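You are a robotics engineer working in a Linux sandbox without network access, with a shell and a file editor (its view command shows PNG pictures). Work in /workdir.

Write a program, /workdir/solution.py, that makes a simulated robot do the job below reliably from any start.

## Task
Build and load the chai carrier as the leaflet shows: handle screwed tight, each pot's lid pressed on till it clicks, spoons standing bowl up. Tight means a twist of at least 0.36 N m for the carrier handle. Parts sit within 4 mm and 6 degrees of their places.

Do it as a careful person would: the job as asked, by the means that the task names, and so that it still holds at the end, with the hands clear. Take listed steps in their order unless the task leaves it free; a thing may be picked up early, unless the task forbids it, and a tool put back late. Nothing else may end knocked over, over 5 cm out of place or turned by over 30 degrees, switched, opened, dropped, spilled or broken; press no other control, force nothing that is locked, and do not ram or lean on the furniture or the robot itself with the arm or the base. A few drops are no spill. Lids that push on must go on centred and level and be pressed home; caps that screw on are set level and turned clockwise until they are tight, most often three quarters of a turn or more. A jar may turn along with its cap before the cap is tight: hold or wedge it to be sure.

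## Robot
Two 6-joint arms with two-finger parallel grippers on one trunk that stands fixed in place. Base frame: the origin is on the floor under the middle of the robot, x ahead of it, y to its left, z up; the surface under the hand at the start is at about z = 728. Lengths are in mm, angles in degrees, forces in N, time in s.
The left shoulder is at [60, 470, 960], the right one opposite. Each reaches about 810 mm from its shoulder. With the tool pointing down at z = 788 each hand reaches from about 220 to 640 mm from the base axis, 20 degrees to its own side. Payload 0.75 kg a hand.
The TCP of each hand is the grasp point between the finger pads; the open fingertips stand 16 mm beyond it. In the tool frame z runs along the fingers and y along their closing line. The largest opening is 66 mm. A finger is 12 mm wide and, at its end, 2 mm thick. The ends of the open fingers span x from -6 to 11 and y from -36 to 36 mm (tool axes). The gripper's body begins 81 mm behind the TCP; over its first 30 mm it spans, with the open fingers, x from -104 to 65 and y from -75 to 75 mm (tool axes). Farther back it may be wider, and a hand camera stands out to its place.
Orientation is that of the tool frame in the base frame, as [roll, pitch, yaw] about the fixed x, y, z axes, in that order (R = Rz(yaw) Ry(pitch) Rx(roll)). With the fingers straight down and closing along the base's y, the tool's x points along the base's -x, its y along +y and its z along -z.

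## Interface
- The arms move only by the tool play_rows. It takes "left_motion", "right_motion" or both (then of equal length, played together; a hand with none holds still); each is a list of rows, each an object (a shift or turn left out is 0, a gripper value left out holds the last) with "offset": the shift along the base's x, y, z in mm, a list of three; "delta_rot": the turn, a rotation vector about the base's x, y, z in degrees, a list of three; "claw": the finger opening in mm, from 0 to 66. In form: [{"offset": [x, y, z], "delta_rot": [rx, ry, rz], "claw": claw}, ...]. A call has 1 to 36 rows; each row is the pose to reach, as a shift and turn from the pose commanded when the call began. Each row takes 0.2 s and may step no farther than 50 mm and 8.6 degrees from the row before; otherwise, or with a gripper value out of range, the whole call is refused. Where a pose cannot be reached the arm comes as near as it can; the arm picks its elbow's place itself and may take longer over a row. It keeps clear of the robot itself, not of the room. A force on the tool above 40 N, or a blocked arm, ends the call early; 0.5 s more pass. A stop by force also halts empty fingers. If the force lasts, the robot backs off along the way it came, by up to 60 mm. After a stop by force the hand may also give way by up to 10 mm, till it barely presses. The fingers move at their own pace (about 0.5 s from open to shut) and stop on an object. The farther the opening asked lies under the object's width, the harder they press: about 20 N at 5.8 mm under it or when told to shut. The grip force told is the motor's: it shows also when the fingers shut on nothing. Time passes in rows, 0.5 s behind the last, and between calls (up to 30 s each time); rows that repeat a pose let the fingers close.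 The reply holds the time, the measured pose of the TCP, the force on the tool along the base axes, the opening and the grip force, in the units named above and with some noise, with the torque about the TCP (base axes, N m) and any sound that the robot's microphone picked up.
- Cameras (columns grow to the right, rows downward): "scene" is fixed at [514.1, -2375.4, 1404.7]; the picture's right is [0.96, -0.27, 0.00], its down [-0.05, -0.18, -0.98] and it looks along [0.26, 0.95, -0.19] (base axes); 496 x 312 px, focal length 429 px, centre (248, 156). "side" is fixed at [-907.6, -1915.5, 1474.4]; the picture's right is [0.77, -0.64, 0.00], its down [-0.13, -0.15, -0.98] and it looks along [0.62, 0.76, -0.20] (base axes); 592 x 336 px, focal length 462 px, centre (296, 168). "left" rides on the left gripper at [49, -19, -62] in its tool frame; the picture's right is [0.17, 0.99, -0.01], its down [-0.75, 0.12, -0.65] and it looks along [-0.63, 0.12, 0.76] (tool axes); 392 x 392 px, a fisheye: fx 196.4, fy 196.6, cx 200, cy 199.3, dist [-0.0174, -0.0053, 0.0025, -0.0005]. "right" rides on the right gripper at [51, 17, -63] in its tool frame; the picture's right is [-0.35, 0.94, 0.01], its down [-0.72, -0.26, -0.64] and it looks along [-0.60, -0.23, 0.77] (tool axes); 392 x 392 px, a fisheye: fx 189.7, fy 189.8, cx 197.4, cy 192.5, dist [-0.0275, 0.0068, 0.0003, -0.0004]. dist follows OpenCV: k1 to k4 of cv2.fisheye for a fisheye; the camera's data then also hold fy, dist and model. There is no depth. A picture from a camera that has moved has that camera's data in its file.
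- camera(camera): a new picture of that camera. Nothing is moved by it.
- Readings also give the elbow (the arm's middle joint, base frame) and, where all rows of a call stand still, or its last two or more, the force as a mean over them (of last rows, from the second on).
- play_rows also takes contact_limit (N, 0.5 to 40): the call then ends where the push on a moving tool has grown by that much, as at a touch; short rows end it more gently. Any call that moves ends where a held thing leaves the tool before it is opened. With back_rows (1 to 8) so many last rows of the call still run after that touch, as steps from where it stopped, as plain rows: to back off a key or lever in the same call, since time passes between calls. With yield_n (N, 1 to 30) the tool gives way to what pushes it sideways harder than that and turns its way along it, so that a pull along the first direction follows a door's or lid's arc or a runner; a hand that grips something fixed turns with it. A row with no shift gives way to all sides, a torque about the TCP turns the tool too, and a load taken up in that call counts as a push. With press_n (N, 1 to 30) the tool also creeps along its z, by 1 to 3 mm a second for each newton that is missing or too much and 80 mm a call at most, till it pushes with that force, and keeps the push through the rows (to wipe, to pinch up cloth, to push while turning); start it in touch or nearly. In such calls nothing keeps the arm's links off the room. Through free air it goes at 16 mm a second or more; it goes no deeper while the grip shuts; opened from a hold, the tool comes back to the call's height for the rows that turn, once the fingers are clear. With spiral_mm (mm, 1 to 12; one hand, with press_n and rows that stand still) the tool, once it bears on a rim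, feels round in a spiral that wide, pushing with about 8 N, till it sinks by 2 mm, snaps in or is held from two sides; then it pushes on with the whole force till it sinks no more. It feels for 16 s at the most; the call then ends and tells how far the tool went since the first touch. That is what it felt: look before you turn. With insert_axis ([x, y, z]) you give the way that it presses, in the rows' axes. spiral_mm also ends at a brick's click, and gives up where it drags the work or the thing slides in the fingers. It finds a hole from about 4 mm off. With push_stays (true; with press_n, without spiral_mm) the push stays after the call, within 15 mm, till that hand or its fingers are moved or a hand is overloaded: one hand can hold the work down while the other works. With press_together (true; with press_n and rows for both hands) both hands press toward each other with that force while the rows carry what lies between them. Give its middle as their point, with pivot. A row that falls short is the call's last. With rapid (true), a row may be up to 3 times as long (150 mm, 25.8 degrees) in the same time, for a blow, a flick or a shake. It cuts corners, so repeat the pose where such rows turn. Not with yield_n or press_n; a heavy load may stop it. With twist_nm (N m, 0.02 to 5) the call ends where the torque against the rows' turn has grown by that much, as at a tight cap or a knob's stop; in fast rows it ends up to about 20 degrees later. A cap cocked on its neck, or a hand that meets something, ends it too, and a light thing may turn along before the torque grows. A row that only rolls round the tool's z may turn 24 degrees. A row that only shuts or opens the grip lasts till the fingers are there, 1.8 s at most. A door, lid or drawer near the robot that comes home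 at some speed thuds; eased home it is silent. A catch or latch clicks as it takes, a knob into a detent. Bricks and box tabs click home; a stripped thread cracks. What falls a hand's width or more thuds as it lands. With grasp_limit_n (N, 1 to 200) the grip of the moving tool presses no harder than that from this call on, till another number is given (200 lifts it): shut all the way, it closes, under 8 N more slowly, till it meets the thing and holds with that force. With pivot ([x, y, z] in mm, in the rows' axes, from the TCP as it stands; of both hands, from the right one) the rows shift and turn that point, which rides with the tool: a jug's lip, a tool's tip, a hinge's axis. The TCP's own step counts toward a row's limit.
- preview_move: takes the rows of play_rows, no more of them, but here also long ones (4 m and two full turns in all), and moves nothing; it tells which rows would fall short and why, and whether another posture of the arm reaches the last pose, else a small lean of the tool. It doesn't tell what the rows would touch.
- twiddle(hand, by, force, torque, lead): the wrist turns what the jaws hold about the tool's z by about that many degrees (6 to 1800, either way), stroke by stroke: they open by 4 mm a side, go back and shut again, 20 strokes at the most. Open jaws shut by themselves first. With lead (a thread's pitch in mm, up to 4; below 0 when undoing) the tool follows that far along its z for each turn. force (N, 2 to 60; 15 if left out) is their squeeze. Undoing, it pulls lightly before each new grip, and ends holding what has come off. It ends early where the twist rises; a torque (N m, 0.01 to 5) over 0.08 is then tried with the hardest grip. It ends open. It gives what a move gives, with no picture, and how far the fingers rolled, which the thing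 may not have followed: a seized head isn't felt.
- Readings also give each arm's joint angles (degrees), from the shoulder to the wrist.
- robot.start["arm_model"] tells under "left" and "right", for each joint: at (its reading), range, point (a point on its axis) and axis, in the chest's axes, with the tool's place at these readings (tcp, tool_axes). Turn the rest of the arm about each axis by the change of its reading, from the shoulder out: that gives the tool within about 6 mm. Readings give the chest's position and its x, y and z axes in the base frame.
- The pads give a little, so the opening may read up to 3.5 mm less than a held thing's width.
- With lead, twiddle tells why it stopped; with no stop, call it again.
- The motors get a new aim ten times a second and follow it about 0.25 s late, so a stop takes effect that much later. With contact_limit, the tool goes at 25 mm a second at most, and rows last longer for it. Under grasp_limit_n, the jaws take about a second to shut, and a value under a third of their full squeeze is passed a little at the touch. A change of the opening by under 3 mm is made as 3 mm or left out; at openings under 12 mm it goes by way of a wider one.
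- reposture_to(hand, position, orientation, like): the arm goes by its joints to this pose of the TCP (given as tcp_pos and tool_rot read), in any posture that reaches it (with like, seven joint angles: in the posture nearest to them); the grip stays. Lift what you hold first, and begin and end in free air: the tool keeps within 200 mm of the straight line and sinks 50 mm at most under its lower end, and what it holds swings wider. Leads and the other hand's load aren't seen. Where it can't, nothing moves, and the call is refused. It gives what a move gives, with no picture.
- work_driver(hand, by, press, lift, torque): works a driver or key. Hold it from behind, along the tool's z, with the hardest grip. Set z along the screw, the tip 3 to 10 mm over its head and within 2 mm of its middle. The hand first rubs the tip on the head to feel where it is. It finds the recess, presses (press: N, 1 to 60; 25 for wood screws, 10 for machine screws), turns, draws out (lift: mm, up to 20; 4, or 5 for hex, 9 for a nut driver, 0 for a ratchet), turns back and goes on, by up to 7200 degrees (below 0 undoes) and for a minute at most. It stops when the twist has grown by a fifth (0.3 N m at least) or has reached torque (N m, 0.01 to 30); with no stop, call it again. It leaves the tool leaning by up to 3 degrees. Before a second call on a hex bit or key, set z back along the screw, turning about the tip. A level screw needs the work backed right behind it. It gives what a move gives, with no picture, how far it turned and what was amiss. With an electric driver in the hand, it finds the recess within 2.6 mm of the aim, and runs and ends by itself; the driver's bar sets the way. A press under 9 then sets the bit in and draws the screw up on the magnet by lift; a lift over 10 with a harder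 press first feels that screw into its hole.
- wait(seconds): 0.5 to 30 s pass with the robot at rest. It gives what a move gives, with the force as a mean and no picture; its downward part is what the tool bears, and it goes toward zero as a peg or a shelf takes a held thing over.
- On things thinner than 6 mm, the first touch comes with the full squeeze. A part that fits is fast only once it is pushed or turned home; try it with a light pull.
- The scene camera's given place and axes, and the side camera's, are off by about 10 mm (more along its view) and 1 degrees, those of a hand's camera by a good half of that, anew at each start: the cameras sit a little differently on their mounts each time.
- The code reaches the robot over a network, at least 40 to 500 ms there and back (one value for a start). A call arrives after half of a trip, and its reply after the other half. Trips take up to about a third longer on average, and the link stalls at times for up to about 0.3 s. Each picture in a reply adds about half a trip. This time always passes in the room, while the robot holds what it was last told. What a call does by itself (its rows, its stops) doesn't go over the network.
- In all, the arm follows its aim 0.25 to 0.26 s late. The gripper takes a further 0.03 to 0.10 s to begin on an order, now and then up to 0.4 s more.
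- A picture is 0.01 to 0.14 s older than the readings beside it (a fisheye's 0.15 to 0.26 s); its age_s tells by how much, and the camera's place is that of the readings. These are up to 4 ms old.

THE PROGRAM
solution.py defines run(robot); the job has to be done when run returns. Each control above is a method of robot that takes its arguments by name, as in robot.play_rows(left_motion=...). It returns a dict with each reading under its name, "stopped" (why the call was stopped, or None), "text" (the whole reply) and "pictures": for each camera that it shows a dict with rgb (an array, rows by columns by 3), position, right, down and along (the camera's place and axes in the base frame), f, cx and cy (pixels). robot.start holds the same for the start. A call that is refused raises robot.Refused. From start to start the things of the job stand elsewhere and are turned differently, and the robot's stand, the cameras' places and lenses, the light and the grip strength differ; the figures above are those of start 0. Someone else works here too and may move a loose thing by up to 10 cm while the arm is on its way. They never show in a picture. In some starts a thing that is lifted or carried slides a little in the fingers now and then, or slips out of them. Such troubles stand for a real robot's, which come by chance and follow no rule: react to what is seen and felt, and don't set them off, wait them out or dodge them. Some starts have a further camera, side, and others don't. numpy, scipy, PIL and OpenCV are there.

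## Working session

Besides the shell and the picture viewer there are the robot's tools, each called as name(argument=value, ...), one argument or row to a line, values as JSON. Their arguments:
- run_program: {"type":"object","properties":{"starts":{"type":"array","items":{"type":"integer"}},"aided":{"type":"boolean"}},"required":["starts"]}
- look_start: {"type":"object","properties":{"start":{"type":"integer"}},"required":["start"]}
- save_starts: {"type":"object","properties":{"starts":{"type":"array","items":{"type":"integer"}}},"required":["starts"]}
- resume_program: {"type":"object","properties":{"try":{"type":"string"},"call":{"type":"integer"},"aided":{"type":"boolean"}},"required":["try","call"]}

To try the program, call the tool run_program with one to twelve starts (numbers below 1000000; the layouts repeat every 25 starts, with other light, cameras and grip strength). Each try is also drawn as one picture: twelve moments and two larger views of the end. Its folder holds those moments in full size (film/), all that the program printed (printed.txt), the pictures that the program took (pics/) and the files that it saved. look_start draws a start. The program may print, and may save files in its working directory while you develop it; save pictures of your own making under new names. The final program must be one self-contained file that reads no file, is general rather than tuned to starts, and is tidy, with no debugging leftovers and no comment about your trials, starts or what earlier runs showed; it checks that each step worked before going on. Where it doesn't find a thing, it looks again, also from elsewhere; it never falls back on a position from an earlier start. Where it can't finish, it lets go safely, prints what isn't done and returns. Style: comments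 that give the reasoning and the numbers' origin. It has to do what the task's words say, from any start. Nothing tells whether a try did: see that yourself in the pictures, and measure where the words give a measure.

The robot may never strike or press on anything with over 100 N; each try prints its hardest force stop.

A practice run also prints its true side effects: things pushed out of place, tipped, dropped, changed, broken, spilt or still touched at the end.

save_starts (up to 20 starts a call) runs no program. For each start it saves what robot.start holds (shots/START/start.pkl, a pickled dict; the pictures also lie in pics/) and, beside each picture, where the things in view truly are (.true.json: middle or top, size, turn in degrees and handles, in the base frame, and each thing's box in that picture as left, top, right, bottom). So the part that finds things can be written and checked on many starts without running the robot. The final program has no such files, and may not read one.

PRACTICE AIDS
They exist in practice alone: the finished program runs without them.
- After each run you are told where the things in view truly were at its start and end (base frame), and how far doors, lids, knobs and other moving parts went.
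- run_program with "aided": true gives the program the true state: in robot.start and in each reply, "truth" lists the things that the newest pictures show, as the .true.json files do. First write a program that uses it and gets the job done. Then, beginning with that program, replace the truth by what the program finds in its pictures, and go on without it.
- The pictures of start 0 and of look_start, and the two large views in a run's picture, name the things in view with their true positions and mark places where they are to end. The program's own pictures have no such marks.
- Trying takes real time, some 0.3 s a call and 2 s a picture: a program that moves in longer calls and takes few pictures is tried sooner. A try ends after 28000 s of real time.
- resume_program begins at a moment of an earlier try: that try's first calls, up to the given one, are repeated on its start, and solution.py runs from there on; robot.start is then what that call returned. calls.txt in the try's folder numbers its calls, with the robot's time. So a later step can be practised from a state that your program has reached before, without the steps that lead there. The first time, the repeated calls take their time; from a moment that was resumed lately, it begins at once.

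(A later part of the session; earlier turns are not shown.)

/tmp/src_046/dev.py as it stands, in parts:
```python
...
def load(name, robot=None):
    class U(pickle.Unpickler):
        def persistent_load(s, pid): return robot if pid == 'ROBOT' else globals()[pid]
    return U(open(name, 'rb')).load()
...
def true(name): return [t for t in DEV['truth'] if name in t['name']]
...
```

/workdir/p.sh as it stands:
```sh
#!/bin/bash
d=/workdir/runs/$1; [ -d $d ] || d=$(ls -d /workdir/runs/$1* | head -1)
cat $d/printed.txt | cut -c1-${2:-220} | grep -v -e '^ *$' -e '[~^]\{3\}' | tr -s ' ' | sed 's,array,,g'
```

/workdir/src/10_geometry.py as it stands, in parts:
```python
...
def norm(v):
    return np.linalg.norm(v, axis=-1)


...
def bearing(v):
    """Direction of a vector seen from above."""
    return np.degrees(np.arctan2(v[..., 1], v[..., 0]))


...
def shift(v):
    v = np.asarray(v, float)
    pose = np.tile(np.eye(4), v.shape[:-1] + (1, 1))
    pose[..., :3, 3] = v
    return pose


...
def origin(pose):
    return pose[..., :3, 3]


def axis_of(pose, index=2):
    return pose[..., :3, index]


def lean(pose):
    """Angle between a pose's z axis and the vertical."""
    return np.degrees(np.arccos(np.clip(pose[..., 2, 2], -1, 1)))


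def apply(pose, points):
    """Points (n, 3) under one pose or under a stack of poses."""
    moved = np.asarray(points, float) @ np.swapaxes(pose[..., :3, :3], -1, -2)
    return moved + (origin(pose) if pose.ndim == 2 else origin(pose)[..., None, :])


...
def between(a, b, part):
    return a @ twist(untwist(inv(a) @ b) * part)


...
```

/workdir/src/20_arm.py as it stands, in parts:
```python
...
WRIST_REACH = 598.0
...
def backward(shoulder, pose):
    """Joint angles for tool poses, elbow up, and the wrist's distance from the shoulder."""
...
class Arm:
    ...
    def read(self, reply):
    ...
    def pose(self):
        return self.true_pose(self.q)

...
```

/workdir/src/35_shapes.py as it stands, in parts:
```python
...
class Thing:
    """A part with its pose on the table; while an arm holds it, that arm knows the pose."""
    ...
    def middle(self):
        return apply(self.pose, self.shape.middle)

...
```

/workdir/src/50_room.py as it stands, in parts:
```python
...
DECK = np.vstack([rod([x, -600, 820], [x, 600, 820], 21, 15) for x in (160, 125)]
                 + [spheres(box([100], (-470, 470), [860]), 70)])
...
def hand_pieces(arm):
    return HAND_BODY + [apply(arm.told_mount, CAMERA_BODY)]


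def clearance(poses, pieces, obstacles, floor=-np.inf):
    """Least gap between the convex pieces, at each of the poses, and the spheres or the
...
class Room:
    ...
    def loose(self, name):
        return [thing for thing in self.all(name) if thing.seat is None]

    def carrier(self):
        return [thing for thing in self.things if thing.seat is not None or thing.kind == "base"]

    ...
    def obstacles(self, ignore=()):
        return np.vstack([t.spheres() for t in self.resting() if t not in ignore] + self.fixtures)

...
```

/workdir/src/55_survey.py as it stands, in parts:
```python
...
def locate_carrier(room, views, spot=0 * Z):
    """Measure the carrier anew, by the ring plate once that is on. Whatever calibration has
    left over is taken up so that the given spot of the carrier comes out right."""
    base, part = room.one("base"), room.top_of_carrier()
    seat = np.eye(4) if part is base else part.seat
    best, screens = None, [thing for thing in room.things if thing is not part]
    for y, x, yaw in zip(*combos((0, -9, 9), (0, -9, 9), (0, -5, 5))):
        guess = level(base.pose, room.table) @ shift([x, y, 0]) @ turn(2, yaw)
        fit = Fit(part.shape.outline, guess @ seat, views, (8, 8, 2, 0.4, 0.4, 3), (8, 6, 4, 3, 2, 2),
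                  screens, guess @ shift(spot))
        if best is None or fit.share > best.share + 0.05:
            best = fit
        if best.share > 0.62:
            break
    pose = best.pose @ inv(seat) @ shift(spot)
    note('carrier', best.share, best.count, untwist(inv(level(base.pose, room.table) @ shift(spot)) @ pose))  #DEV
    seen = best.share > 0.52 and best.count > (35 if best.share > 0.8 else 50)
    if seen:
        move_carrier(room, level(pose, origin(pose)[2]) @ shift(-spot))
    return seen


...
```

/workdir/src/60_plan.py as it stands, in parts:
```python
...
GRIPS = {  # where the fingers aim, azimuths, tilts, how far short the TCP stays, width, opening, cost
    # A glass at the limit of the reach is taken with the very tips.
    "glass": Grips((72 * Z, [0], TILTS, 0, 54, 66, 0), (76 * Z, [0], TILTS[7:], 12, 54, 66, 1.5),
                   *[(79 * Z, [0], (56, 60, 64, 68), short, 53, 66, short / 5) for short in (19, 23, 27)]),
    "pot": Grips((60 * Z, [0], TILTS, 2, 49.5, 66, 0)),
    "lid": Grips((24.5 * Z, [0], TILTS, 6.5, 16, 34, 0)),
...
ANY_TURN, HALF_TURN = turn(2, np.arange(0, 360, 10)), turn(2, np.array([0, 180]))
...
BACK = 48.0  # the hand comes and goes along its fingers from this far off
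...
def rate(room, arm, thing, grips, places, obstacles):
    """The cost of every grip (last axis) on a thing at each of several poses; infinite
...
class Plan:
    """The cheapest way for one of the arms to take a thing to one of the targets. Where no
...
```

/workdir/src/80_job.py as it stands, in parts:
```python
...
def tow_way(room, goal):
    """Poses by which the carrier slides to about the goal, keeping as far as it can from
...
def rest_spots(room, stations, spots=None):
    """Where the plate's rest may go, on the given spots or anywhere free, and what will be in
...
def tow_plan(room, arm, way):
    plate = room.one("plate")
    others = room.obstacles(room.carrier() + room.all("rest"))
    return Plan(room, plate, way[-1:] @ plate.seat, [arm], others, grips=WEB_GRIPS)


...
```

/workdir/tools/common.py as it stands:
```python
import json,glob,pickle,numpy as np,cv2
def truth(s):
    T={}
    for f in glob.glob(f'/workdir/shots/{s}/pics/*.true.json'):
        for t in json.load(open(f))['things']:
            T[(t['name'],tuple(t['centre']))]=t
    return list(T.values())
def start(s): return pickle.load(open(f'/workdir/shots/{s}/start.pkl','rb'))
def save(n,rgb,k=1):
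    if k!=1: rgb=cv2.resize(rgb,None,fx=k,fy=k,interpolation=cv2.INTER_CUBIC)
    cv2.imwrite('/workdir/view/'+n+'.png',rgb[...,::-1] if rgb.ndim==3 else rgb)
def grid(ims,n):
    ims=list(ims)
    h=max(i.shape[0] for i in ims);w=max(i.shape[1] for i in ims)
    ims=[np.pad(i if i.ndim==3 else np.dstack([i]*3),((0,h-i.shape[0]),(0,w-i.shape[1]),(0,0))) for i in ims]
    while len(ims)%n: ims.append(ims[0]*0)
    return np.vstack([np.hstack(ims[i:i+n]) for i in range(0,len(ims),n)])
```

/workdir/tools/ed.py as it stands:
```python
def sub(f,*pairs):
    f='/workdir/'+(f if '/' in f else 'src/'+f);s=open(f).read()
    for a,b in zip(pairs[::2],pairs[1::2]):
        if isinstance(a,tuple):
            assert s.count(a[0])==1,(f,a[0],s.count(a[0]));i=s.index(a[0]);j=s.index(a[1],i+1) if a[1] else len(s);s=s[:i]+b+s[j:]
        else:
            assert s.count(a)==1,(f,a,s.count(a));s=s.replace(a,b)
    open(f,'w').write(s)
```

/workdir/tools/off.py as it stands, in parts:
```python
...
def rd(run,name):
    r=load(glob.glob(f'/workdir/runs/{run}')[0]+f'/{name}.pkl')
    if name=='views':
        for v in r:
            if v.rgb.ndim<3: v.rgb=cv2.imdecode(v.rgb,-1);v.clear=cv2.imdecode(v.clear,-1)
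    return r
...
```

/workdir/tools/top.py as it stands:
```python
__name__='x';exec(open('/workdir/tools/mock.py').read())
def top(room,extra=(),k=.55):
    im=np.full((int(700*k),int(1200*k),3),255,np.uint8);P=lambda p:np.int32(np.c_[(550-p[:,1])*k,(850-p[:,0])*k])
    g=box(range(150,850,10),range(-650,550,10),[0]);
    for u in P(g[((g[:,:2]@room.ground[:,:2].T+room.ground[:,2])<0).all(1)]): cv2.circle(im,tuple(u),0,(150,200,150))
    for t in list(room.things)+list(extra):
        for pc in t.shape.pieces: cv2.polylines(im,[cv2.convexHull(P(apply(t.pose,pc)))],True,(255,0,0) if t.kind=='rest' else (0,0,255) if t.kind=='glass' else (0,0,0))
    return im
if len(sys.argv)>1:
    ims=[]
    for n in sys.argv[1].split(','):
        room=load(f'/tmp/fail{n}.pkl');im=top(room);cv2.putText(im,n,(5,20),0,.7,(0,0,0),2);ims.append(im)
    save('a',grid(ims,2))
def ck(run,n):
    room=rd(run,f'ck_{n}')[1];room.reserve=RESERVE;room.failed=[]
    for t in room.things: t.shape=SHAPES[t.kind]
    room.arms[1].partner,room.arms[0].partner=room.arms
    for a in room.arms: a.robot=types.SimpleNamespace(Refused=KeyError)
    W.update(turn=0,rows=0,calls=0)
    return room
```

View /workdir/view/a.png

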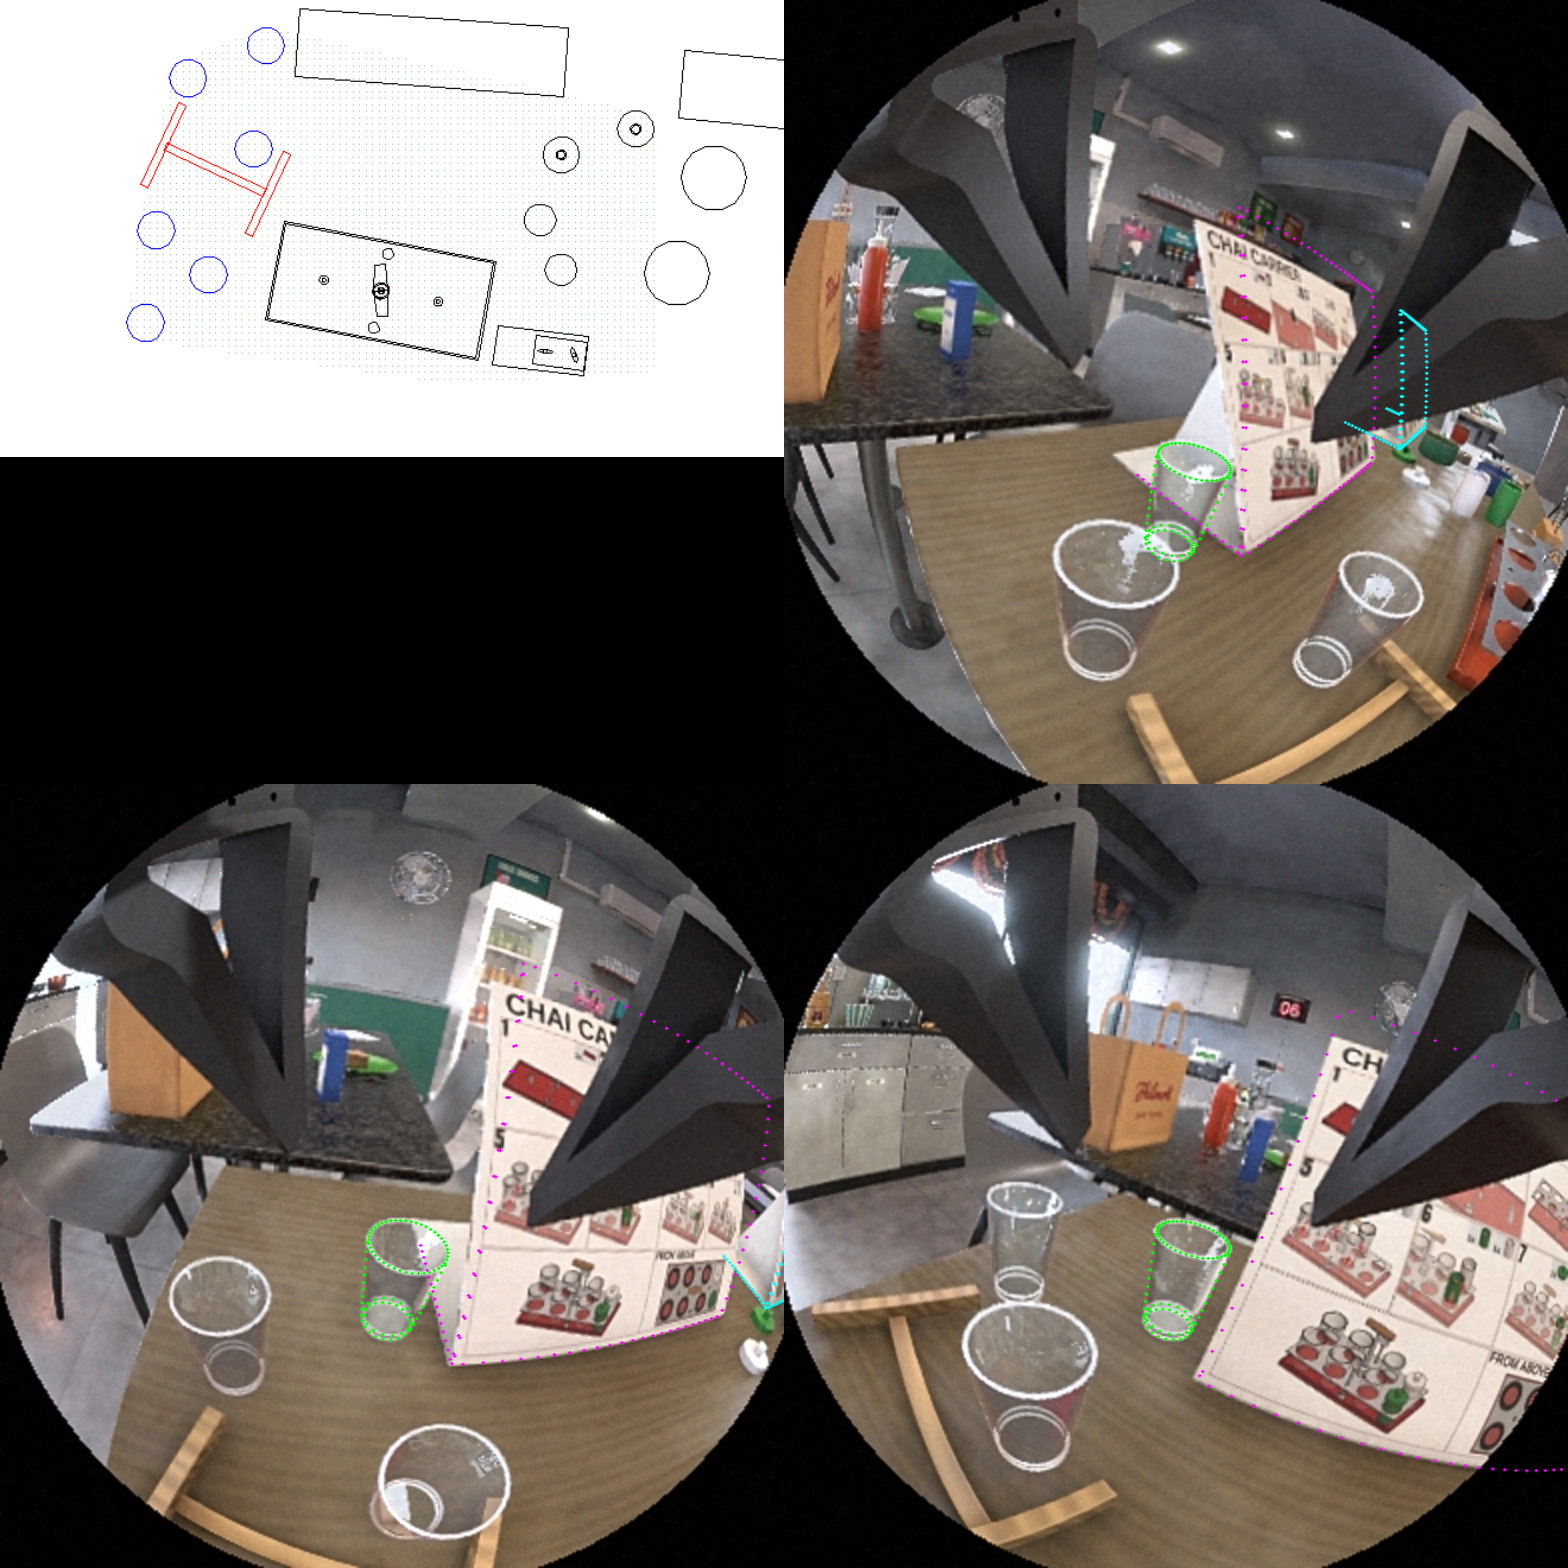

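```bash
cd /workdir/tools && sed -n 1,58p ../src/20_arm.py; sed -n '/^def forward/,$p' ../src/10_geometry.py; grep -n "WRIST_REACH\|JOINT_LOW" ../src/10_geometry.py; cat > x.py <<'E'
import sys;sys.argv=sys.argv[:1];exec(open('top.py').read())
for run in ('051_start196','049_start171'):
    room=ck(run,4)
    g=max(room.loose('glass'),key=lambda t:t.middle[0]);print(g.middle,room.table)
    arm=room.arms[0];G=GRIPS['glass'];print(arm.zeros,origin(arm.shoulder))
    P=(g.pose@ANY_TURN)[:,None]@G.poses
    q,far=backward(arm.shoulder,P);a=far[:,-1].argmin()
    for j in (-1,-2,-3,-9,-17):
        p=P[a,j];stops=np.array([p,p@shift(-BACK*Z),shift(52*Z)@p]);q,f=backward(arm.shoulder,stops)
        print(j,(q-arm.zeros).round(),WRIST_REACH-f,clearance(stops,hand_pieces(arm),DECK,room.table))
E
python3 x.py; ../p.sh 049_start171 | grep -A3 "PLAN glass" | cut -c1-120 | head -12
```

```text
# --------------------------------------------------------------------------------------
# The arms.
# --------------------------------------------------------------------------------------
# Link sizes, read off robot.start["arm_model"]: the upper arm is cranked by 60 in 300.
UPPER_ARM = np.array([60.0, 0.0, 300.0])
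FOREARM, HAND = 300.0, 199.7
# The wrist reaches 606 from the shoulder; stopping short keeps the elbow clearly bent.
WRIST_REACH = 598.0
# The model's joint ranges, less a margin where the job can spare it. The wrist always stays
# bent one way, since it has to whirl round to pass through straight.
JOINT_LOW = np.array([-150.0, -60.0, 25.0, -168.0, 9.0, -168.0])
JOINT_HIGH = np.array([150.0, 70.0, 165.0, 168.0, 122.0, 168.0])
JOINT_STIFFNESS = np.array([95, 145, 230, 70, 110, 27])  # N m per radian, from pushes on the table
WIDE_OPEN = 66.0


class Trouble(Exception):
    """A step did not work out; the message says what was seen or felt."""


def forward(shoulder, q):
    """Tool pose for joint angles (..., 6)."""
    q = np.moveaxis(np.asarray(q), -1, 0)
    return (shoulder @ turn(2, q[0]) @ turn(1, q[1]) @ shift(UPPER_ARM) @ turn(1, q[2])
            @ shift(FOREARM * Z) @ turn(2, q[3]) @ turn(1, q[4]) @ turn(2, q[5])
            @ shift(HAND * Z))


def backward(shoulder, pose):
    """Joint angles for tool poses, elbow up, and the wrist's distance from the shoulder."""
    pose = inv(shoulder) @ pose
    wrist = origin(pose) - HAND * axis_of(pose)
    far, upper = norm(wrist), norm(UPPER_ARM)
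    crank = np.arctan2(UPPER_ARM[0], UPPER_ARM[2])
    bend = np.arccos(np.clip((far**2 - upper**2 - FOREARM**2) / (2 * upper * FOREARM), -1, 1))
    rise = np.arctan2(FOREARM * np.sin(bend), upper + FOREARM * np.cos(bend))
    q0 = bearing(wrist)
    q1 = np.degrees(np.arctan2(norm(wrist[..., :2]), wrist[..., 2]) - rise - crank)
    q2 = np.degrees(bend + crank)
    m = turn(1, -q1 - q2) @ turn(2, -q0) @ pose
    q5 = np.degrees(np.arctan2(m[..., 2, 1], -m[..., 2, 0]))
    return np.stack([q0, q1, q2, bearing(axis_of(m)), lean(m), q5], -1), far


def trails(q):
    """Reading minus command of each joint after it has moved down its scale (first row) or
    up it (second row). Measured in free air; the shoulder's share grows as it leans out."""
    out = np.sin(np.radians(q[1]))
    sag = np.array([0, 0.92 + out, 0.42, 0, 0, 0])
    friction = np.array([0.15, 0.92 + 0.52 * out, 0.38, 0.2, 0.26, 0.15])
    return np.array([sag + friction, sag - friction])


class Arm:
    """One arm: turns true poses into rows, and readings into true poses."""

    def __init__(self, robot, side):
        self.robot, self.side, self.partner = robot, side, None
[780.15 143.04 761.07] 719.190047195644
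[-0.58  0.01 -0.31  0.38 -2.6  -0.15] [ 58.87 471.99 961.08]
-1 [[-26.  73.  40.  89.   8.  89.]
 [-26.  59.  65. 151.  16.  26.]
 [-26.  66.  43.  60.   9. 118.]] [ 9.94 56.1  14.82] [12.44 30.   30.  ]
-2 [[ -26.   73.   39.   79.    8.  -82.]
 [ -26.   59.   64.  149.   15. -152.]
 [ -26.   66.   42.   53.   10.  -55.]] [ 8.71 54.77 13.17] [30. 30. 30.]
-3 [[-25.  73.  36.  37.  12. 141.]
 [-26.  58.  62. 125.  10.  52.]
 [-26.  66.  39.  27.  15. 151.]] [ 5.57 50.31  9.13] [23.1 30.  30. ]
-9 [[-26.  74.  36.  74.   9. 104.]
 [-26.  60.  63. 149.  15.  27.]
 [-26.  67.  40.  51.  10. 127.]] [ 6.08 52.26 11.06] [10.94 28.9  30.  ]
-17 [[-25.  76.  33.  59.   9. 119.]
 [-26.  61.  61. 148.  14.  29.]
 [-25.  69.  37.  43.  11. 134.]] [ 2.21 48.43  7.3 ] [ 9.44 27.4  30.  ]
[787.39 243.63 770.68] 729.3047725134243
[-0.53  0.14 -0.32  0.34 -2.6  -0.4 ] [ 58.8  471.89 961.36]
-1 [[ -16.   63.   58. -160.   12.  -19.]
 [ -16.   52.   77. -168.   20.  -10.]
 [ -16.   56.   60. -143.    8.  -35.]] [40.71 86.92 44.98] [12.01 29.99 30.  ]
-2 [[ -16.   63.   57. -158.   11.  160.]
 [ -16.   52.   76. -168.   19.  170.]
 [ -16.   56.   59. -137.    7.  139.]] [39.43 85.52 43.25] [30. 30. 30.]
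-3 [[ -16.   62.   56. -123.    6.  -55.]
 [ -16.   51.   74. -161.   13.  -17.]
 [ -16.   56.   57.  -51.    7. -128.]] [36.16 80.86 39.04] [22.68 30.   30.  ]
-9 [[ -16.   64.   56. -158.   11.  -21.]
 [ -16.   53.   75. -168.   19.  -10.]
 [ -16.   57.   58. -138.    7.  -40.]] [36.84 83.08 41.22] [10.51 28.49 30.  ]
-17 [[ -16.   65.   54. -155.   10.  -23.]
 [ -16.   54.   74. -168.   19.  -10.]
 [ -16.   58.   56. -131.    7.  -47.]] [32.98 79.24 37.47] [ 9.01 26.99 30.  ]
[450/75] PLAN glass left False 10.96 56.0 56.0 [-12.4 7.2 91.7] [ 415.7 -132.7 729.3]
[456/76] seen glass 1.99 [ 1.8 -1.9 -0.5 -0. -0. -0. ]
[461/76] at [ 2.5 1.1 1.2 0. 0.1 -0.1]
[462/76] width 56.0 [ 1.8 0.6 1.6 0. 0.2 -0.1]
--
[474/80] PLAN glass left True 2.32 0.02 0.0 [ 2.2 -1.2 72. ] [440.7 28.5 733.9]
[477/81] seen glass 2.24 [-0.6 0.1 0.6 0. 0. -0. ]
[481/81] at [-0.3 -0.4 1.1 0.2 -0.1 0.2]
[482/81] width 51.8 [-0.1 0.1 1.2 0.1 -0.1 0.3]
--
[499/84] PLAN glass left True 1.02 21.0 21.0 [-1.2 2. 71.1] [361.1 38.1 733.3]
[503/85] seen glass 2.44 [-0. -0.5 0.3 0. 0. -0. ]
```

```bash
cd /workdir/tools && cat > far.py <<'E'
import glob,json,pickle,numpy as np
R=[]
for d in glob.glob('/workdir/shots/*'):
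    T={}
    for f in glob.glob(d+'/pics/*.true.json'):
        j=json.load(open(f));j=j if isinstance(j,list) else j.get('things',j)
        for t in j: T[tuple(t.get('centre',t.get('middle')))]=t
    best=(0,)
    for c,t in T.items():
        if any(k in t['name'] for k in ('cutting glass',' pot','sleeve')):
            p=np.array([c[0],c[1],t['foot_top_z'][1]-8]);best=max(best,(round(min(np.linalg.norm(p-[60,s*470,960]) for s in (1,-1))),t['name'],c[:2]))
    n=int(d.split('/')[-1]);R.append((best,n,n%25))
for r in sorted(R)[::-1][:16]: print(r)
print(len(R))
E
python3 far.py; python3 -c "
import pickle;d=pickle.load(open('/workdir/shots/63/start.pkl','rb'));print(d['arm_model']['left']['range'])"
```

```text
((800, 'cutting glass', (773.0, 147.0)), 21, 21)
((771, 'cutting glass', (782.0, 247.0)), 96, 21)
((771, 'cutting glass', (782.0, 247.0)), 46, 21)
((771, 'cutting glass', (782.0, 246.0)), 146, 21)
((771, 'cutting glass', (782.0, 246.0)), 121, 21)
((771, 'cutting glass', (782.0, 246.0)), 71, 21)
((760, 'cutting glass', (758.0, -216.0)), 125, 0)
((760, 'cutting glass', (758.0, -216.0)), 75, 0)
((760, 'cutting glass', (758.0, -216.0)), 50, 0)
((760, 'cutting glass', (758.0, -216.0)), 25, 0)
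((759, 'cutting glass', (758.0, -216.0)), 100, 0)
((759, 'cutting glass', (758.0, -216.0)), 0, 0)
((745, 'white pot lid', (758.0, -325.0)), 54, 4)
((743, 'white pot lid', (758.0, -325.0)), 4, 4)
((742, 'white pot lid', (758.0, -325.0)), 29, 4)
((739, 'cutting glass', (758.0, 284.0)), 38, 13)
87
[[-175.0, 175.0], [-104.0, 70.0], [0.0, 0.0], [2.0, 178.0], [-175.0, 175.0], [-105.0, 126.0], [-175.0, 175.0]]
```

```bash
cd /workdir && for s in 191 208 199; do ./p.sh 051_start$s | sed -n '/CHECKPOINT 3/,/ down /p' | cut -c1-130 | grep -vE " (at|width|over|put) "; done; ./p.sh 051_start199 400 | grep -B8 -A6 "robot says {'stopped" | cut -c1-330
```

```text
[222/67] CHECKPOINT 3 clock 426.8
[222/67] PLAN handle right True 6.06 52.04 42.0 [-3.3 9. 76.9] [360.3 101.3 769.4]
[226/68] seen handle 1.82 [-0.1 0.6 0.2 -1.1 -0.3 0.1]
[233/69] hold handle 0.87 30 [-0.2 0.1 -0.1 0.8 -0.7 0.5] 8.7
[236/70] hold handle 0.83 29 [ 0.2 -0.3 -0.1 0.3 0.3 -1.8] 8.7
[236/70] carrier 0.78 16 [ 0.8 -0.8 1. -0. -0. -0.1]
[238/71] hold handle 0.7 33 [ 0.4 0.2 -0.2 1. -0.2 -1.3] 8.7
[238/71] carrier 0.67 19 [-0.1 -1.5 0.7 0. -0. -0.2]
Trouble with the handle screwed on tight: the carrier is not where it was.
[242/72] hold handle 0.7 39 [ 0.8 -0.1 0.1 0.6 -1. -0.5] 8.7
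[247/73] seen handle 1.76 [ 2.4 4. 0.2 3.5 1.6 -0.3]
[251/74] carrier 0.96 327 [-0.2 0.1 1.6 0.2 0.1 0.1]
[258/77] looked again [('glass', ([ 513.4, -173.6, 764.8]), 10), ('glass', ([ 598.1, -100.9, 764.8]), 10), ('green lid', ([ 683.7,
[258/77] PLAN handle right True 6.1 51.05 42.0 [-3.3 9. 76.9] [360.3 101.6 770.1]
[262/78] seen handle 1.7 [-0.9 0.1 0.2 0.8 -0.1 0.1]
[270/79] hold handle 0.7 39 [ 0.7 -0.7 0.1 0. -1.7 -0.2] 8.7
[274/80] hold handle 0.9 31 [-0.4 0.3 -0.2 1.4 1.5 -0.9] 8.7
[274/80] carrier 0.98 71 [ 0.3 -0.3 1.4 0. -0.1 -0.1]
[280/80] enter 1.0 [-0.3 0.6 -7.4] [-0.9 -0.8 3. ]
[282/81] carrier 0.95 72 [ 0.5 -0.7 1.2 -0. 0. 0. ]
[282/81] down True [ 0.2 1. -0.9] [(([0., 0.]), 47.0, 0)]
[233/71] CHECKPOINT 3 clock 448.0
[233/71] PLAN handle right True 10.71 29.62 84.0 [ 4.4 10.8 90.7] [366.3 -72. 771.1]
[237/72] seen handle 1.66 [ 1.1 0.7 -0.4 -0. -0.3 0.2]
[244/73] hold handle 0.83 78 [-0.2 -0.4 -0. -0.6 0.6 0.2] 9.1
[248/74] hold handle 0.92 79 [0.1 0.3 0.1 0.9 0.2 0.1] 9.1
[248/74] carrier 0.76 21 [ 0.6 0.1 0.7 0. 0. -0.5]
[250/75] hold handle 0.92 78 [-0. 0.1 -0.1 -0.2 -0. -0.2] 9.1
[250/75] carrier 0.88 26 [ 0.6 -0.7 -0.1 0. 0. -0.9]
Trouble with the handle screwed on tight: the carrier is not where it was.
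[253/76] hold handle 0.83 76 [ 0.1 -0.3 -0. -0.2 -0.6 -0.5] 9.1
[258/77] seen handle 1.49 [ 0.2 -0.6 -1.2 -0.2 -2.3 -0.2]
[261/78] carrier 0.9 336 [ 0.3 -0.1 1.2 0. -0. 0. ]
[267/81] looked again [('glass', ([470. , 269.1, 766. ]), 11), ('glass', ([507.4, 175.5, 766.3]), 11), ('glass', ([649.3, 238.3, 7
[267/81] PLAN handle right True 4.98 27.36 63.0 [ 0. 7.8 68.8] [366.2 -72.3 771.3]
[271/82] seen handle 1.22 [ 1. -0.7 -0.2 2.2 -1.3 -0. ]
[277/83] hold handle 0.85 88 [ 0.2 0.6 -0.4 0.5 -0.6 0.2] 9.1
[280/84] hold handle 0.92 90 [ 0.8 -0.4 0.7 -0.3 -1.2 0.2] 9.1
[280/84] carrier 0.88 143 [ 0.7 1.1 0.7 -0.2 0.2 0.3]
[285/84] enter 1.0 [ 1.3 0.5 -4. ] [-4.9 -9.1 3.2]
[287/85] carrier 0.87 179 [-0.6 -0.3 0.6 -0.3 0.2 -0.1]
[287/85] down True [ 0.9 0.4 -0. ] [(([0., 0.]), 47.0, 0)]
[213/66] CHECKPOINT 3 clock 437.5
[213/66] PLAN handle right True 4.93 10.68 84.0 [ 0. 9.7 77.5] [372.4 -35.1 768.6]
[218/67] seen handle 1.45 [-0.5 -1.8 -2.5 0.6 -3. 0.2]
[225/68] hold handle 0.78 117 [-0.9 0.5 0.9 -0.1 7.6 -0.4] 9.0
Trouble with the handle screwed on tight: the handle cannot be placed as it is held.
[227/69] hold handle 0.73 99 [ 0.2 -0.7 -0. -0.2 -3.2 -0.1] 9.0
[232/70] seen handle 1.48 [ 1. 0.3 -0.3 -0.3 1.1 -0.5]
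[235/71] carrier 0.96 339 [-0.2 -0.6 1.4 0.1 0.1 0.3]
[241/74] looked again []
[241/74] PLAN handle right True 3.79 22.21 70.0 [ 0. 8.5 87.8] [371.8 -35. 769.4]
[244/75] seen handle 1.41 [ 1.4 0.9 -0.8 -0.5 0.2 -0.1]
[251/76] hold handle 0.68 103 [-0.2 1.5 0.4 0.8 1.2 -1. ] 9.0
[254/77] hold handle 0.88 109 [ 0.8 -1.7 -0.1 -1.1 1.3 0.8] 9.0
[254/77] carrier 0.9 159 [-0.8 -0.6 1.5 -0.1 -0.1 0. ]
[256/78] hold handle 0.87 108 [ 0.8 -0.1 0.3 -0.1 0.2 0. ] 9.0
[256/78] carrier 0.92 147 [ 0. 0.2 1.6 -0.1 -0. 0.1]
[260/78] enter 1.0 [ 0.7 0.3 -5.9] [-6.8 -4.5 2.4]
[262/79] carrier 0.9 170 [ 0.3 -0.8 1.7 -0.2 -0.2 -0.3]
[262/79] down True [1.2 0.4 2.2] [(([0., 0.]), 47.0, 0)]
[314/82] stroke 159.71 [ 0.4 -1.3 -0.8] [-4.3 -3.7 4.2] [-13. 24. -13.] 17.5 30.1 [([379.0, -35.0, 841.0], -107.0, 0)] [([379.0, -35.0, 752.0], -88.0, 0)]
[335/82] stroke 160.27 [ 0.5 -0.6 -1.7] [ 6.3 10.3 12.7] [-31. 49. -13.] 17.2 30.2 [([379.0, -35.0, 840.0], 72.0, 0)] [([379.0, -35.0, 752.0], -88.0, 0)]
[355/82] stroke 160.01 [ 0.3 -1.7 -2.6] [ -9.8 -13.9 0.9] [ 23. -12. -10.] 17.0 29.6 [([379.0, -35.0, 839.0], -106.0, 0)] [([379.0, -35.0, 752.0], -88.0, 0)]
[376/82] stroke 160.1 [-0.1 -1.7 -3.9] [-0.1 -3.4 4.3] [ 9. -4. -7.] 16.8 30.3 [([379.0, -35.0, 839.0], 74.0, 0)] [([379.0, -35.0, 752.0], -89.0, 0)]
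[396/82] stroke 159.7 [ 0.1 -1.4 -2.9] [-3.5 -7.2 5.3] [ 7. -2. -11.] 17.0 29.7 [([379.0, -35.0, 838.0], -105.0, 0)] [([379.0, -35.0, 752.0], -89.0, 0)]
[416/82] stroke 159.66 [-0.3 -1.8 -4.8] [-12.1 -17.8 1.1] [ 31. -38. -9.] 16.5 29.7 [([379.0, -35.0, 837.0], 74.0, 0)] [([379.0, -35.0, 752.0], -89.0, 0)]
[435/82] twist 160.22 [ 3. 6.4 12.8] [-24. 9. 19.] 16.8 29.6 [([379.0, -35.0, 837.0], -106.0, 0)] [([379.0, -35.0, 752.0], -89.0, 0)]
[436/82] stroke 159.81 [-0.1 -1.9 -3.3] [-3.4 -4.2 5.4] [ 9. -14. -8.] 16.8 29.8 [([379.0, -35.0, 837.0], -106.0, 0)] [([379.0, -35.0, 752.0], -89.0, 0)]
[439/82] robot says {'stopped': 'stopped in row 3 (left hand): the force on the tool passed its limit at 40 N (the readings are from after the stop); the commanded pose is now the measured one', 'stopped in row 3 (left hand)': 'the force on the tool passed its limit at 40 N (the readings are from after the stop); the commanded p
[451/82] twist 59.03 [-6.9 -5.5 4.9] [ 25. -15. 18.] 17.0 29.7 [([379.0, -34.0, 837.0], -6.0, 0)] [([379.0, -34.0, 752.0], -88.0, 0)]
[459/82] stroke 160.18 [-0.7 1. -2.3] [-2.7 -2.2 -1.4] [ 22. 3. -16.] 16.8 29.7 [([378.0, -34.0, 837.0], -106.0, 0)] [([378.0, -34.0, 752.0], -88.0, 0)]
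[467/82] twist -5.31 [-2.8 -2.7 7.8] [-5. -7. 29.] 17.5 29.7 [([378.0, -34.0, 837.0], -120.0, 0)] [([378.0, -34.0, 752.0], -88.0, 0)]
[468/82] twist -2.51 [ -7.8 -12.2 4.8] [ 35. -16. 23.] 17.5 30.1 [([378.0, -34.0, 837.0], -122.0, 0)] [([378.0, -34.0, 752.0], -88.0, 0)]
[469/82] twist -0.29 [-5.5 -7.4 7.4] [ 15. -22. 26.] 17.2 30.5 [([378.0, -34.0, 837.0], -124.0, 0)] [([378.0, -34.0, 752.0], -88.0, 0)]
[470/82] twist 2.48 [ 6.4 9. 14.2] [-33. 37. 27.] 17.2 29.8 [([378.0, -34.0, 837.0], -127.0, 0)] [([378.0, -34.0, 752.0], -88.0, 0)]
```

```bash
cd /workdir/tools && cat > x.py <<'E'
from off import *
L=rd('051_start199','log')
for n,name,kw,r in L:
    if 415<=n<=421 or 435<=n<=446:
        m=kw.get('left_motion') or [{}]
        print(n,name,len(m),np.round(m[-1].get('offset',0),1),m[-1].get('claw'),r['left_tcp_pos'],r['left_gripper_width'],r['left_wrist_force'],r['left_joint angles'][-1],r['right_wrist_force'],r['clock'])
E
python3 x.py
```

```text
415 play_rows 1 0 None [375.4, 93.1, 771.7] 27.0 [-5.8, 8.8, 2.7] 128.1 [-1.6, -4.6, 4.5] 743.0
416 play_rows 1 0 None [375.4, 93.1, 771.7] 27.0 [-6.5, 7.3, 3.0] 128.1 [-12.1, -17.8, 1.1] 744.1
417 play_rows 1 0 None [375.4, 93.1, 771.7] 27.0 [-6.2, 6.9, 3.0] 128.1 [-10.7, -14.4, -2.6] 745.4
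418 play_rows 1 0 None [375.4, 93.1, 771.7] 27.0 [-7.1, 7.0, 3.4] 128.1 [5.0, 4.7, -5.4] 746.9
419 play_rows 1 0 None [375.4, 93.1, 771.7] 27.0 [-7.3, 7.7, 2.4] 128.1 [2.5, 2.2, -4.0] 751.6
420 play_rows 1 0 None [375.4, 93.1, 771.7] 27.0 [-6.6, 6.2, 2.6] 128.1 [9.4, 13.5, -0.8] 753.3
421 play_rows 1 0 None [375.4, 93.0, 771.7] 27.0 [-5.8, 7.5, 2.8] 128.1 [1.3, 1.2, 4.5] 755.0
435 play_rows 1 0 None [375.6, 93.2, 771.6] 27.0 [-5.9, 6.7, 2.1] 128.1 [3.0, 6.4, 12.8] 770.6
436 play_rows 1 0 None [375.6, 93.2, 771.6] 27.0 [-6.6, 6.9, 2.5] 128.1 [-3.4, -4.2, 5.4] 771.7
437 play_rows 1 0 None [375.5, 93.2, 771.7] 27.0 [-6.7, 8.2, 3.3] 128.1 [-1.7, -3.6, 2.7] 773.4
438 play_rows 1 0 None [375.5, 93.2, 771.7] 27.0 [-6.6, 8.4, 2.9] 128.1 [-0.2, 0.2, -6.0] 774.9
439 play_rows 1 0 None [375.2, 94.4, 770.0] 25.5 [1.1, -2.0, -0.4] 128.2 [-0.3, -1.2, 0.4] 776.0
440 reposture_to 1 0 None [375.2, 94.4, 770.0] 25.5 [0.7, -1.5, 0.2] 128.1 [-6.6, -9.2, -4.3] 777.0
441 play_rows 1 0 None [375.3, 94.4, 770.0] 25.5 [1.0, -2.4, -0.3] 128.1 [1.0, 0.9, 3.6] 781.7
442 play_rows 1 0 None [374.6, 93.0, 770.6] 25.5 [1.0, -2.8, -3.5] 128.1 [1.5, 4.4, 5.5] 785.8
443 play_rows 1 0 None [374.6, 93.1, 770.6] 25.5 [1.8, -2.6, -3.2] 128.1 [-5.2, -6.0, 0.7] 786.9
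444 play_rows 1 0 None [374.6, 93.1, 770.6] 25.5 [0.9, -3.2, -3.0] 128.1 [-5.1, -4.8, 1.3] 788.0
445 play_rows 1 0 None [374.8, 93.3, 770.6] 25.5 [0.7, -2.3, -0.7] 128.1 [-0.6, -0.3, 2.8] 789.5
446 play_rows 1 0 None [374.9, 93.3, 770.6] 25.5 [0.6, -2.2, -0.8] 128.1 [8.1, 11.5, 15.4] 790.6
```

```bash
cd /workdir/tools && cat > e.py <<'E'
from ed import *
sub('55_survey.py','''    seen = best.share > 0.52 and best.count > (35 if best.share > 0.8 else 50)
''','''    unmoved = norm(origin(pose) - apply(base.pose, spot)) < 2.5  # a glimpse is enough to tell that
    seen = best.share > 0.52 and best.count > (14 if unmoved and best.share > 0.7 else 35 if best.share > 0.8 else 50)
''')
E
python3 e.py; ../p.sh 051_start198 | sed -n '/CHECKPOINT 2/,/CHECKPOINT 3/p' | cut -c1-150; cat > x.py <<'E'
import sys;sys.argv=sys.argv[:1];exec(open('top.py').read())
a=ck('051_start198',2);b=ck('051_start198',3);c=ck('051_start198',11)
a.things.append(Thing('rest',b.homes['rest']))
save('a',grid([top(a,k=.7),top(b,k=.7)],2))
E
python3 x.py
```

```text
[158/54] CHECKPOINT 2 clock 293.7
[165/56] tow gap 11.63
[165/56] PLAN rest left True inf 0.02 0.0 [-89. -47.5 19. ] [ 607.8 -131.2 731.7]
Trouble with the carrier within reach: no hand can get at the rest.
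[165/56] TROUBLE Trouble at bring_near>pick>grasp>get_ready
[170/57] carrier 0.83 338 [0.1 0.8 0. 0.2 0.2 0.2]
[176/60] looked again []
[176/60] tow gap 11.61
[176/60] PLAN rest left True inf 0.02 0.0 [-89. -47.5 19. ] [ 607.9 -130.7 731.7]
Trouble with the carrier within reach: no hand can get at the rest.
[176/60] TROUBLE Trouble at bring_near>pick>grasp>get_ready
[181/61] carrier 0.85 344 [ 0.3 -0. -0.3 0.2 0.2 -0. ]
[221/80] looked again []
[221/80] tow gap 12.34
[221/80] PLAN rest left True inf 0.06 0.0 [-89. -47.5 19. ] [ 607.9 -130.9 731.7]
Trouble with the carrier within reach: no hand can get at the rest.
[221/80] TROUBLE Trouble at bring_near>pick>grasp>get_ready
[226/81] carrier 0.86 341 [-0.2 0.1 -0. 0.3 0.2 0. ]
[266/100] looked again []
[266/100] tow gap 12.07
[266/100] PLAN rest left True 10.61 4.05 4.0 [-89. -48.1 18.8] [595.2 108.9 731.7]
[270/101] seen rest 1.91 [ 0.5 0.5 0.6 -0. 0. 0.3]
[273/101] at [-0.1 -0.8 -0.3 -0.1 -0. -0. ]
[274/101] width 10.8 [-0.1 -0.7 -0.3 -0.1 -0. -0. ]
[276/102] hold rest 0.8 134 [-0.2 -0.1 -1.3 0.2 0.5 0.1] 10.8
[279/102] PLAN plate right True 0.68 21.0 21.0 [ 0. -39.8 5. ] [ 430.1 -105.6 772.7]
[283/103] seen plate 1.8 [ 0.2 0.7 -0.1 0. 0.1 -0.1]
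[285/103] at [-0.1 0.2 0.3 0. -0.2 0.1]
[286/103] width 47.0 [-0.5 0.5 0.4 -0.3 -0.1 0.1]
[289/103] towed [-0.6 -1. -0.4 0.4 -0.1 0.3] [([434.0, -105.0, 762.0], -102.0, 0)] [([338.0, -348.0, 741.0], 144.0, 84)]
[293/104] carrier 0.9 269 [-1.1 0.1 1.1 -0.3 -0. -0.2]
[297/105] hold rest 0.73 134 [ 0.5 -0.2 -1.1 0.2 -0.6 -0.1] 10.8
[299/105] put [ 0.5 -1.4 -0.7]
[302/106] seen rest 1.91 [ 0.5 -0.9 -0.4 -0. -0. 0.2]
[302/106] CHECKPOINT 3 clock 579.3
```

View /workdir/view/a.png

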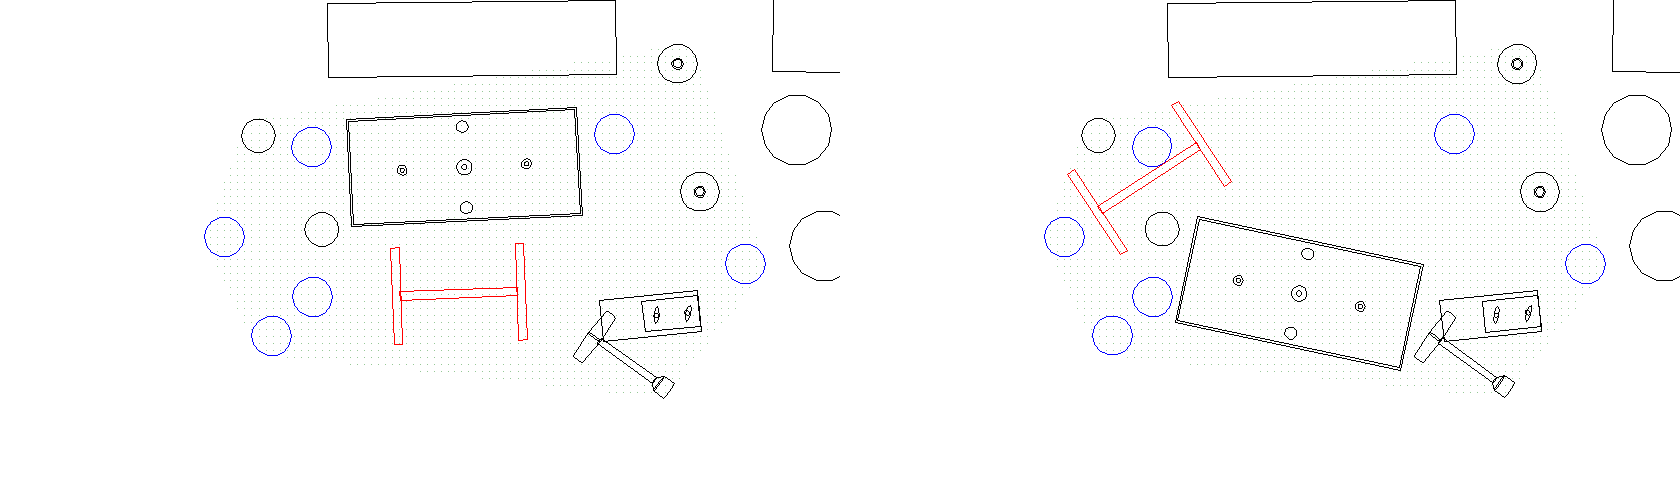

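```bash
cd /workdir/tools && cat > x.py <<'E'
import sys;sys.argv=sys.argv[:1];exec(open('top.py').read())
room=ck('051_start198',2);b=ck('051_start198',3)
rest=Thing('rest',b.homes['rest']);room.things.append(rest)
way=tow_way(room,b.homes['rest'])
spots,later=rest_spots(room,way[-1:]);print(len(spots))
for arm in room.arms:
    G=GRIPS['rest']
    take=rate(room,arm,rest,G,rest.pose@HALF_TURN,room.obstacles([rest]))
    put=rate(room,arm,rest,G,spots,later)
    tl=np.round(180-lean(G.poses))
    print(arm.side,'tow',tow_plan(room,arm,way).cost,'take',sorted(set(tl[np.isfinite(take).any(0)].tolist())),'put',sorted(set(tl[np.isfinite(put).any(0)].tolist())),np.isfinite(put).any(1).sum())
    put=rate(room,arm,rest,G,spots,DECK);print(' free',np.isfinite(put).any(1).sum())
    put=rate(room,arm,rest,G,spots,room.obstacles(room.carrier()+[rest]));print(' no carrier',np.isfinite(put).any(1).sum())
print(np.c_[origin(spots)[:,:2],bearing(axis_of(spots,0))][::2].round()[:60].T)
E
python3 x.py
```

```text
288
left tow inf take [0.0, 4.0, 8.0, 12.0, 16.0, 20.0, 24.0, 28.0, 32.0, 36.0, 40.0, 44.0, 48.0] put [0.0, 4.0, 8.0, 16.0, 20.0] 6
 free 18
 no carrier 6
right tow 0.6675726759785461 take [0.0, 4.0, 8.0, 12.0, 16.0, 20.0, 24.0, 28.0, 32.0, 36.0, 40.0, 44.0, 48.0] put [0.0, 4.0, 8.0, 12.0, 16.0, 20.0, 24.0, 28.0, 32.0, 36.0, 40.0, 44.0, 48.0] 175
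 free 210
 no carrier 208
[[ 608.  625.  583.  584.  609.  598.  624.  606.  636.  567.  604.  637.  610.  620.  601.  604.  593.  621.  639.  600.  581.  599.  641.  600.  566.  616.  626.  642.  623.  585.  605.  551.  614.  622.  605.  619.
   605.  610.  625.  568.  613.  611.  589.  589.  609.  615.  609.  627.  566.  596.  599.  609.  551.  578.  569.  568.  591.  552.  625.  582.]
 [-131. -162. -277. -293. -163. -260. -130.  -99.  -50. -277. -372.  -82. -179.  -51. -308. -372. -148.  -82. -114. -292.   92. -276. -146. -292. -261. -291. -178. -178. -114. -309. -388. -278. -259.  -98. -388. -355.
   -67. -179. -146. -293. -227. -195. -389. -389. -163. -275. -147. -194. -246. -212. -276. -147. -278. -181. -309. -293. -116. -294. -146.   60.]
 [  78.  -87.   63.   78.   78.   63.  -87.   78.  -87.   78.  -42.  -87.  -87.   78.   78.  -27.   78.   78.  -87.   63.  -57.   78.  -87.  -87.   63.   78.   78.  -87.   78.  -87.  -12.   63.    3.  -87.  -57.  -42.
    78.   63.   78.   48.    3.  -12.  -27.  -42.  -12.   63.  -87.  -87.   78.   63.   48.   63.   48.   78.   78.   63.   78.   78.  -72.  -72.]]
```

```bash
cd /workdir/tools && cat > x.py <<'E'
import sys;sys.argv=sys.argv[:1];exec(open('top.py').read())
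import os
done=set()
for d in sorted(glob.glob('/workdir/runs/0[45]*'))[::-1]:
    run=d.split('/')[-1];n=int(run.split('start')[1])%25
    if n in done or not os.path.exists(d+'/ck_3.pkl') or run<'045': continue
    done.add(n)
    room=ck(run,2);b=ck(run,3)
    rest=Thing('rest',b.homes['rest']);room.things.append(rest)
    near,far=b.homes['rest'],b.homes['base']
    way=tow_way(room,between(near, far, max(358 - origin(near)[0], 0) / (origin(far) - origin(near))[0]))
    spots,later=rest_spots(room,way[-1:])
    o=[(round(Plan(room,rest,spots,[a],later).cost,1),round(tow_plan(room,a.partner,way).cost,1)) for a in room.arms]
    try:
        spots,later=rest_spots(room,way[::-4]);p=Plan(room,rest,spots,later=later);s=(round(p.cost,1),origin(p.target))
    except Trouble: s=None
    print(n,run,np.array(o).ravel(),s,flush=True)
E
python3 x.py | sort -n
```

```text
0 050_start175 [1.2 0.5 1.  0.7] (np.float64(1.6), array([607.59, 294.41, 718.89]))
1 050_start176 [2.4 0.8 0.9 1.7] (np.float64(2.4), array([413.01, 246.07, 727.51]))
2 049_start177 [0.9 1.5 1.2 0.8] None
3 050_start178 [0.9 1.1 1.  0.5] None
4 050_start179 [1.7 1.5 1.8 0.6] (np.float64(2.5), array([ 437.55, -319.84,  720.73]))
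5 050_start180 [2.2 0.5 1.1 2. ] (np.float64(2.2), array([535.84, 268.01, 721.17]))
6 050_start181 [1.5 0.6 1.7 0.5] (np.float64(2.4), array([ 607.86, -300.87,  733.42]))
7 051_start207 [4.2 0.2 1.  2.3] (np.float64(4.1), array([ 437.88, -391.8 ,  724.88]))
8 051_start208 [2.4 0.4 1.3 1.4] None
9 050_start184 [1.7 0.4 1.  1.6] (np.float64(2.0), array([ 481.11, -323.96,  721.26]))
10 050_start185 [1.  2.4 1.4 0.3] (np.float64(2.6), array([ 597.49, -110.  ,  729.3 ]))
11 050_start186 [1.8 0.9 1.5 0.8] (np.float64(4.5), array([489.38, 321.28, 732.61]))
12 050_start187 [1.  1.4 1.1 0.6] None
13 049_start188 [1.4 0.4 1.3 0.2] (np.float64(2.7), array([427.91, 311.33, 723.6 ]))
14 051_start189 [1.2 1.1 1.5 0.7] (np.float64(3.1), array([ 571.73, -324.9 ,  721.41]))
15 051_start190 [1.7 1.  1.8 1.2] (np.float64(2.0), array([574.65, 268.54, 731.37]))
16 051_start191 [0.9 2.9 2.7 0.2] (np.float64(3.7), array([ 547.66, -160.06,  722.44]))
17 051_start192 [1.4 1.1 1.3 0.7] None
18 049_start193 [2.6 1.1 1.4 inf] (np.float64(5.6), array([604.25, 173.95, 717.74]))
19 051_start194 [1.6 0.5 0.9 1.2] (np.float64(1.7), array([ 467.02, -295.13,  731.31]))
20 051_start195 [5.  0.7 1.5 3.1] None
21 051_start196 [1.6 0.5 1.1 3.1] (np.float64(3.6), array([589.29, 219.72, 719.19]))
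22 051_start197 [2.9 2.5 2.2 1.9] (np.float64(2.2), array([ 570.88, -270.83,  732.08]))
23 051_start198 [inf 0.7 0.9 inf] (np.float64(1.8), array([ 604.79, -387.71,  731.67]))
24 051_start199 [2.  0.7 1.1 1.9] None
```

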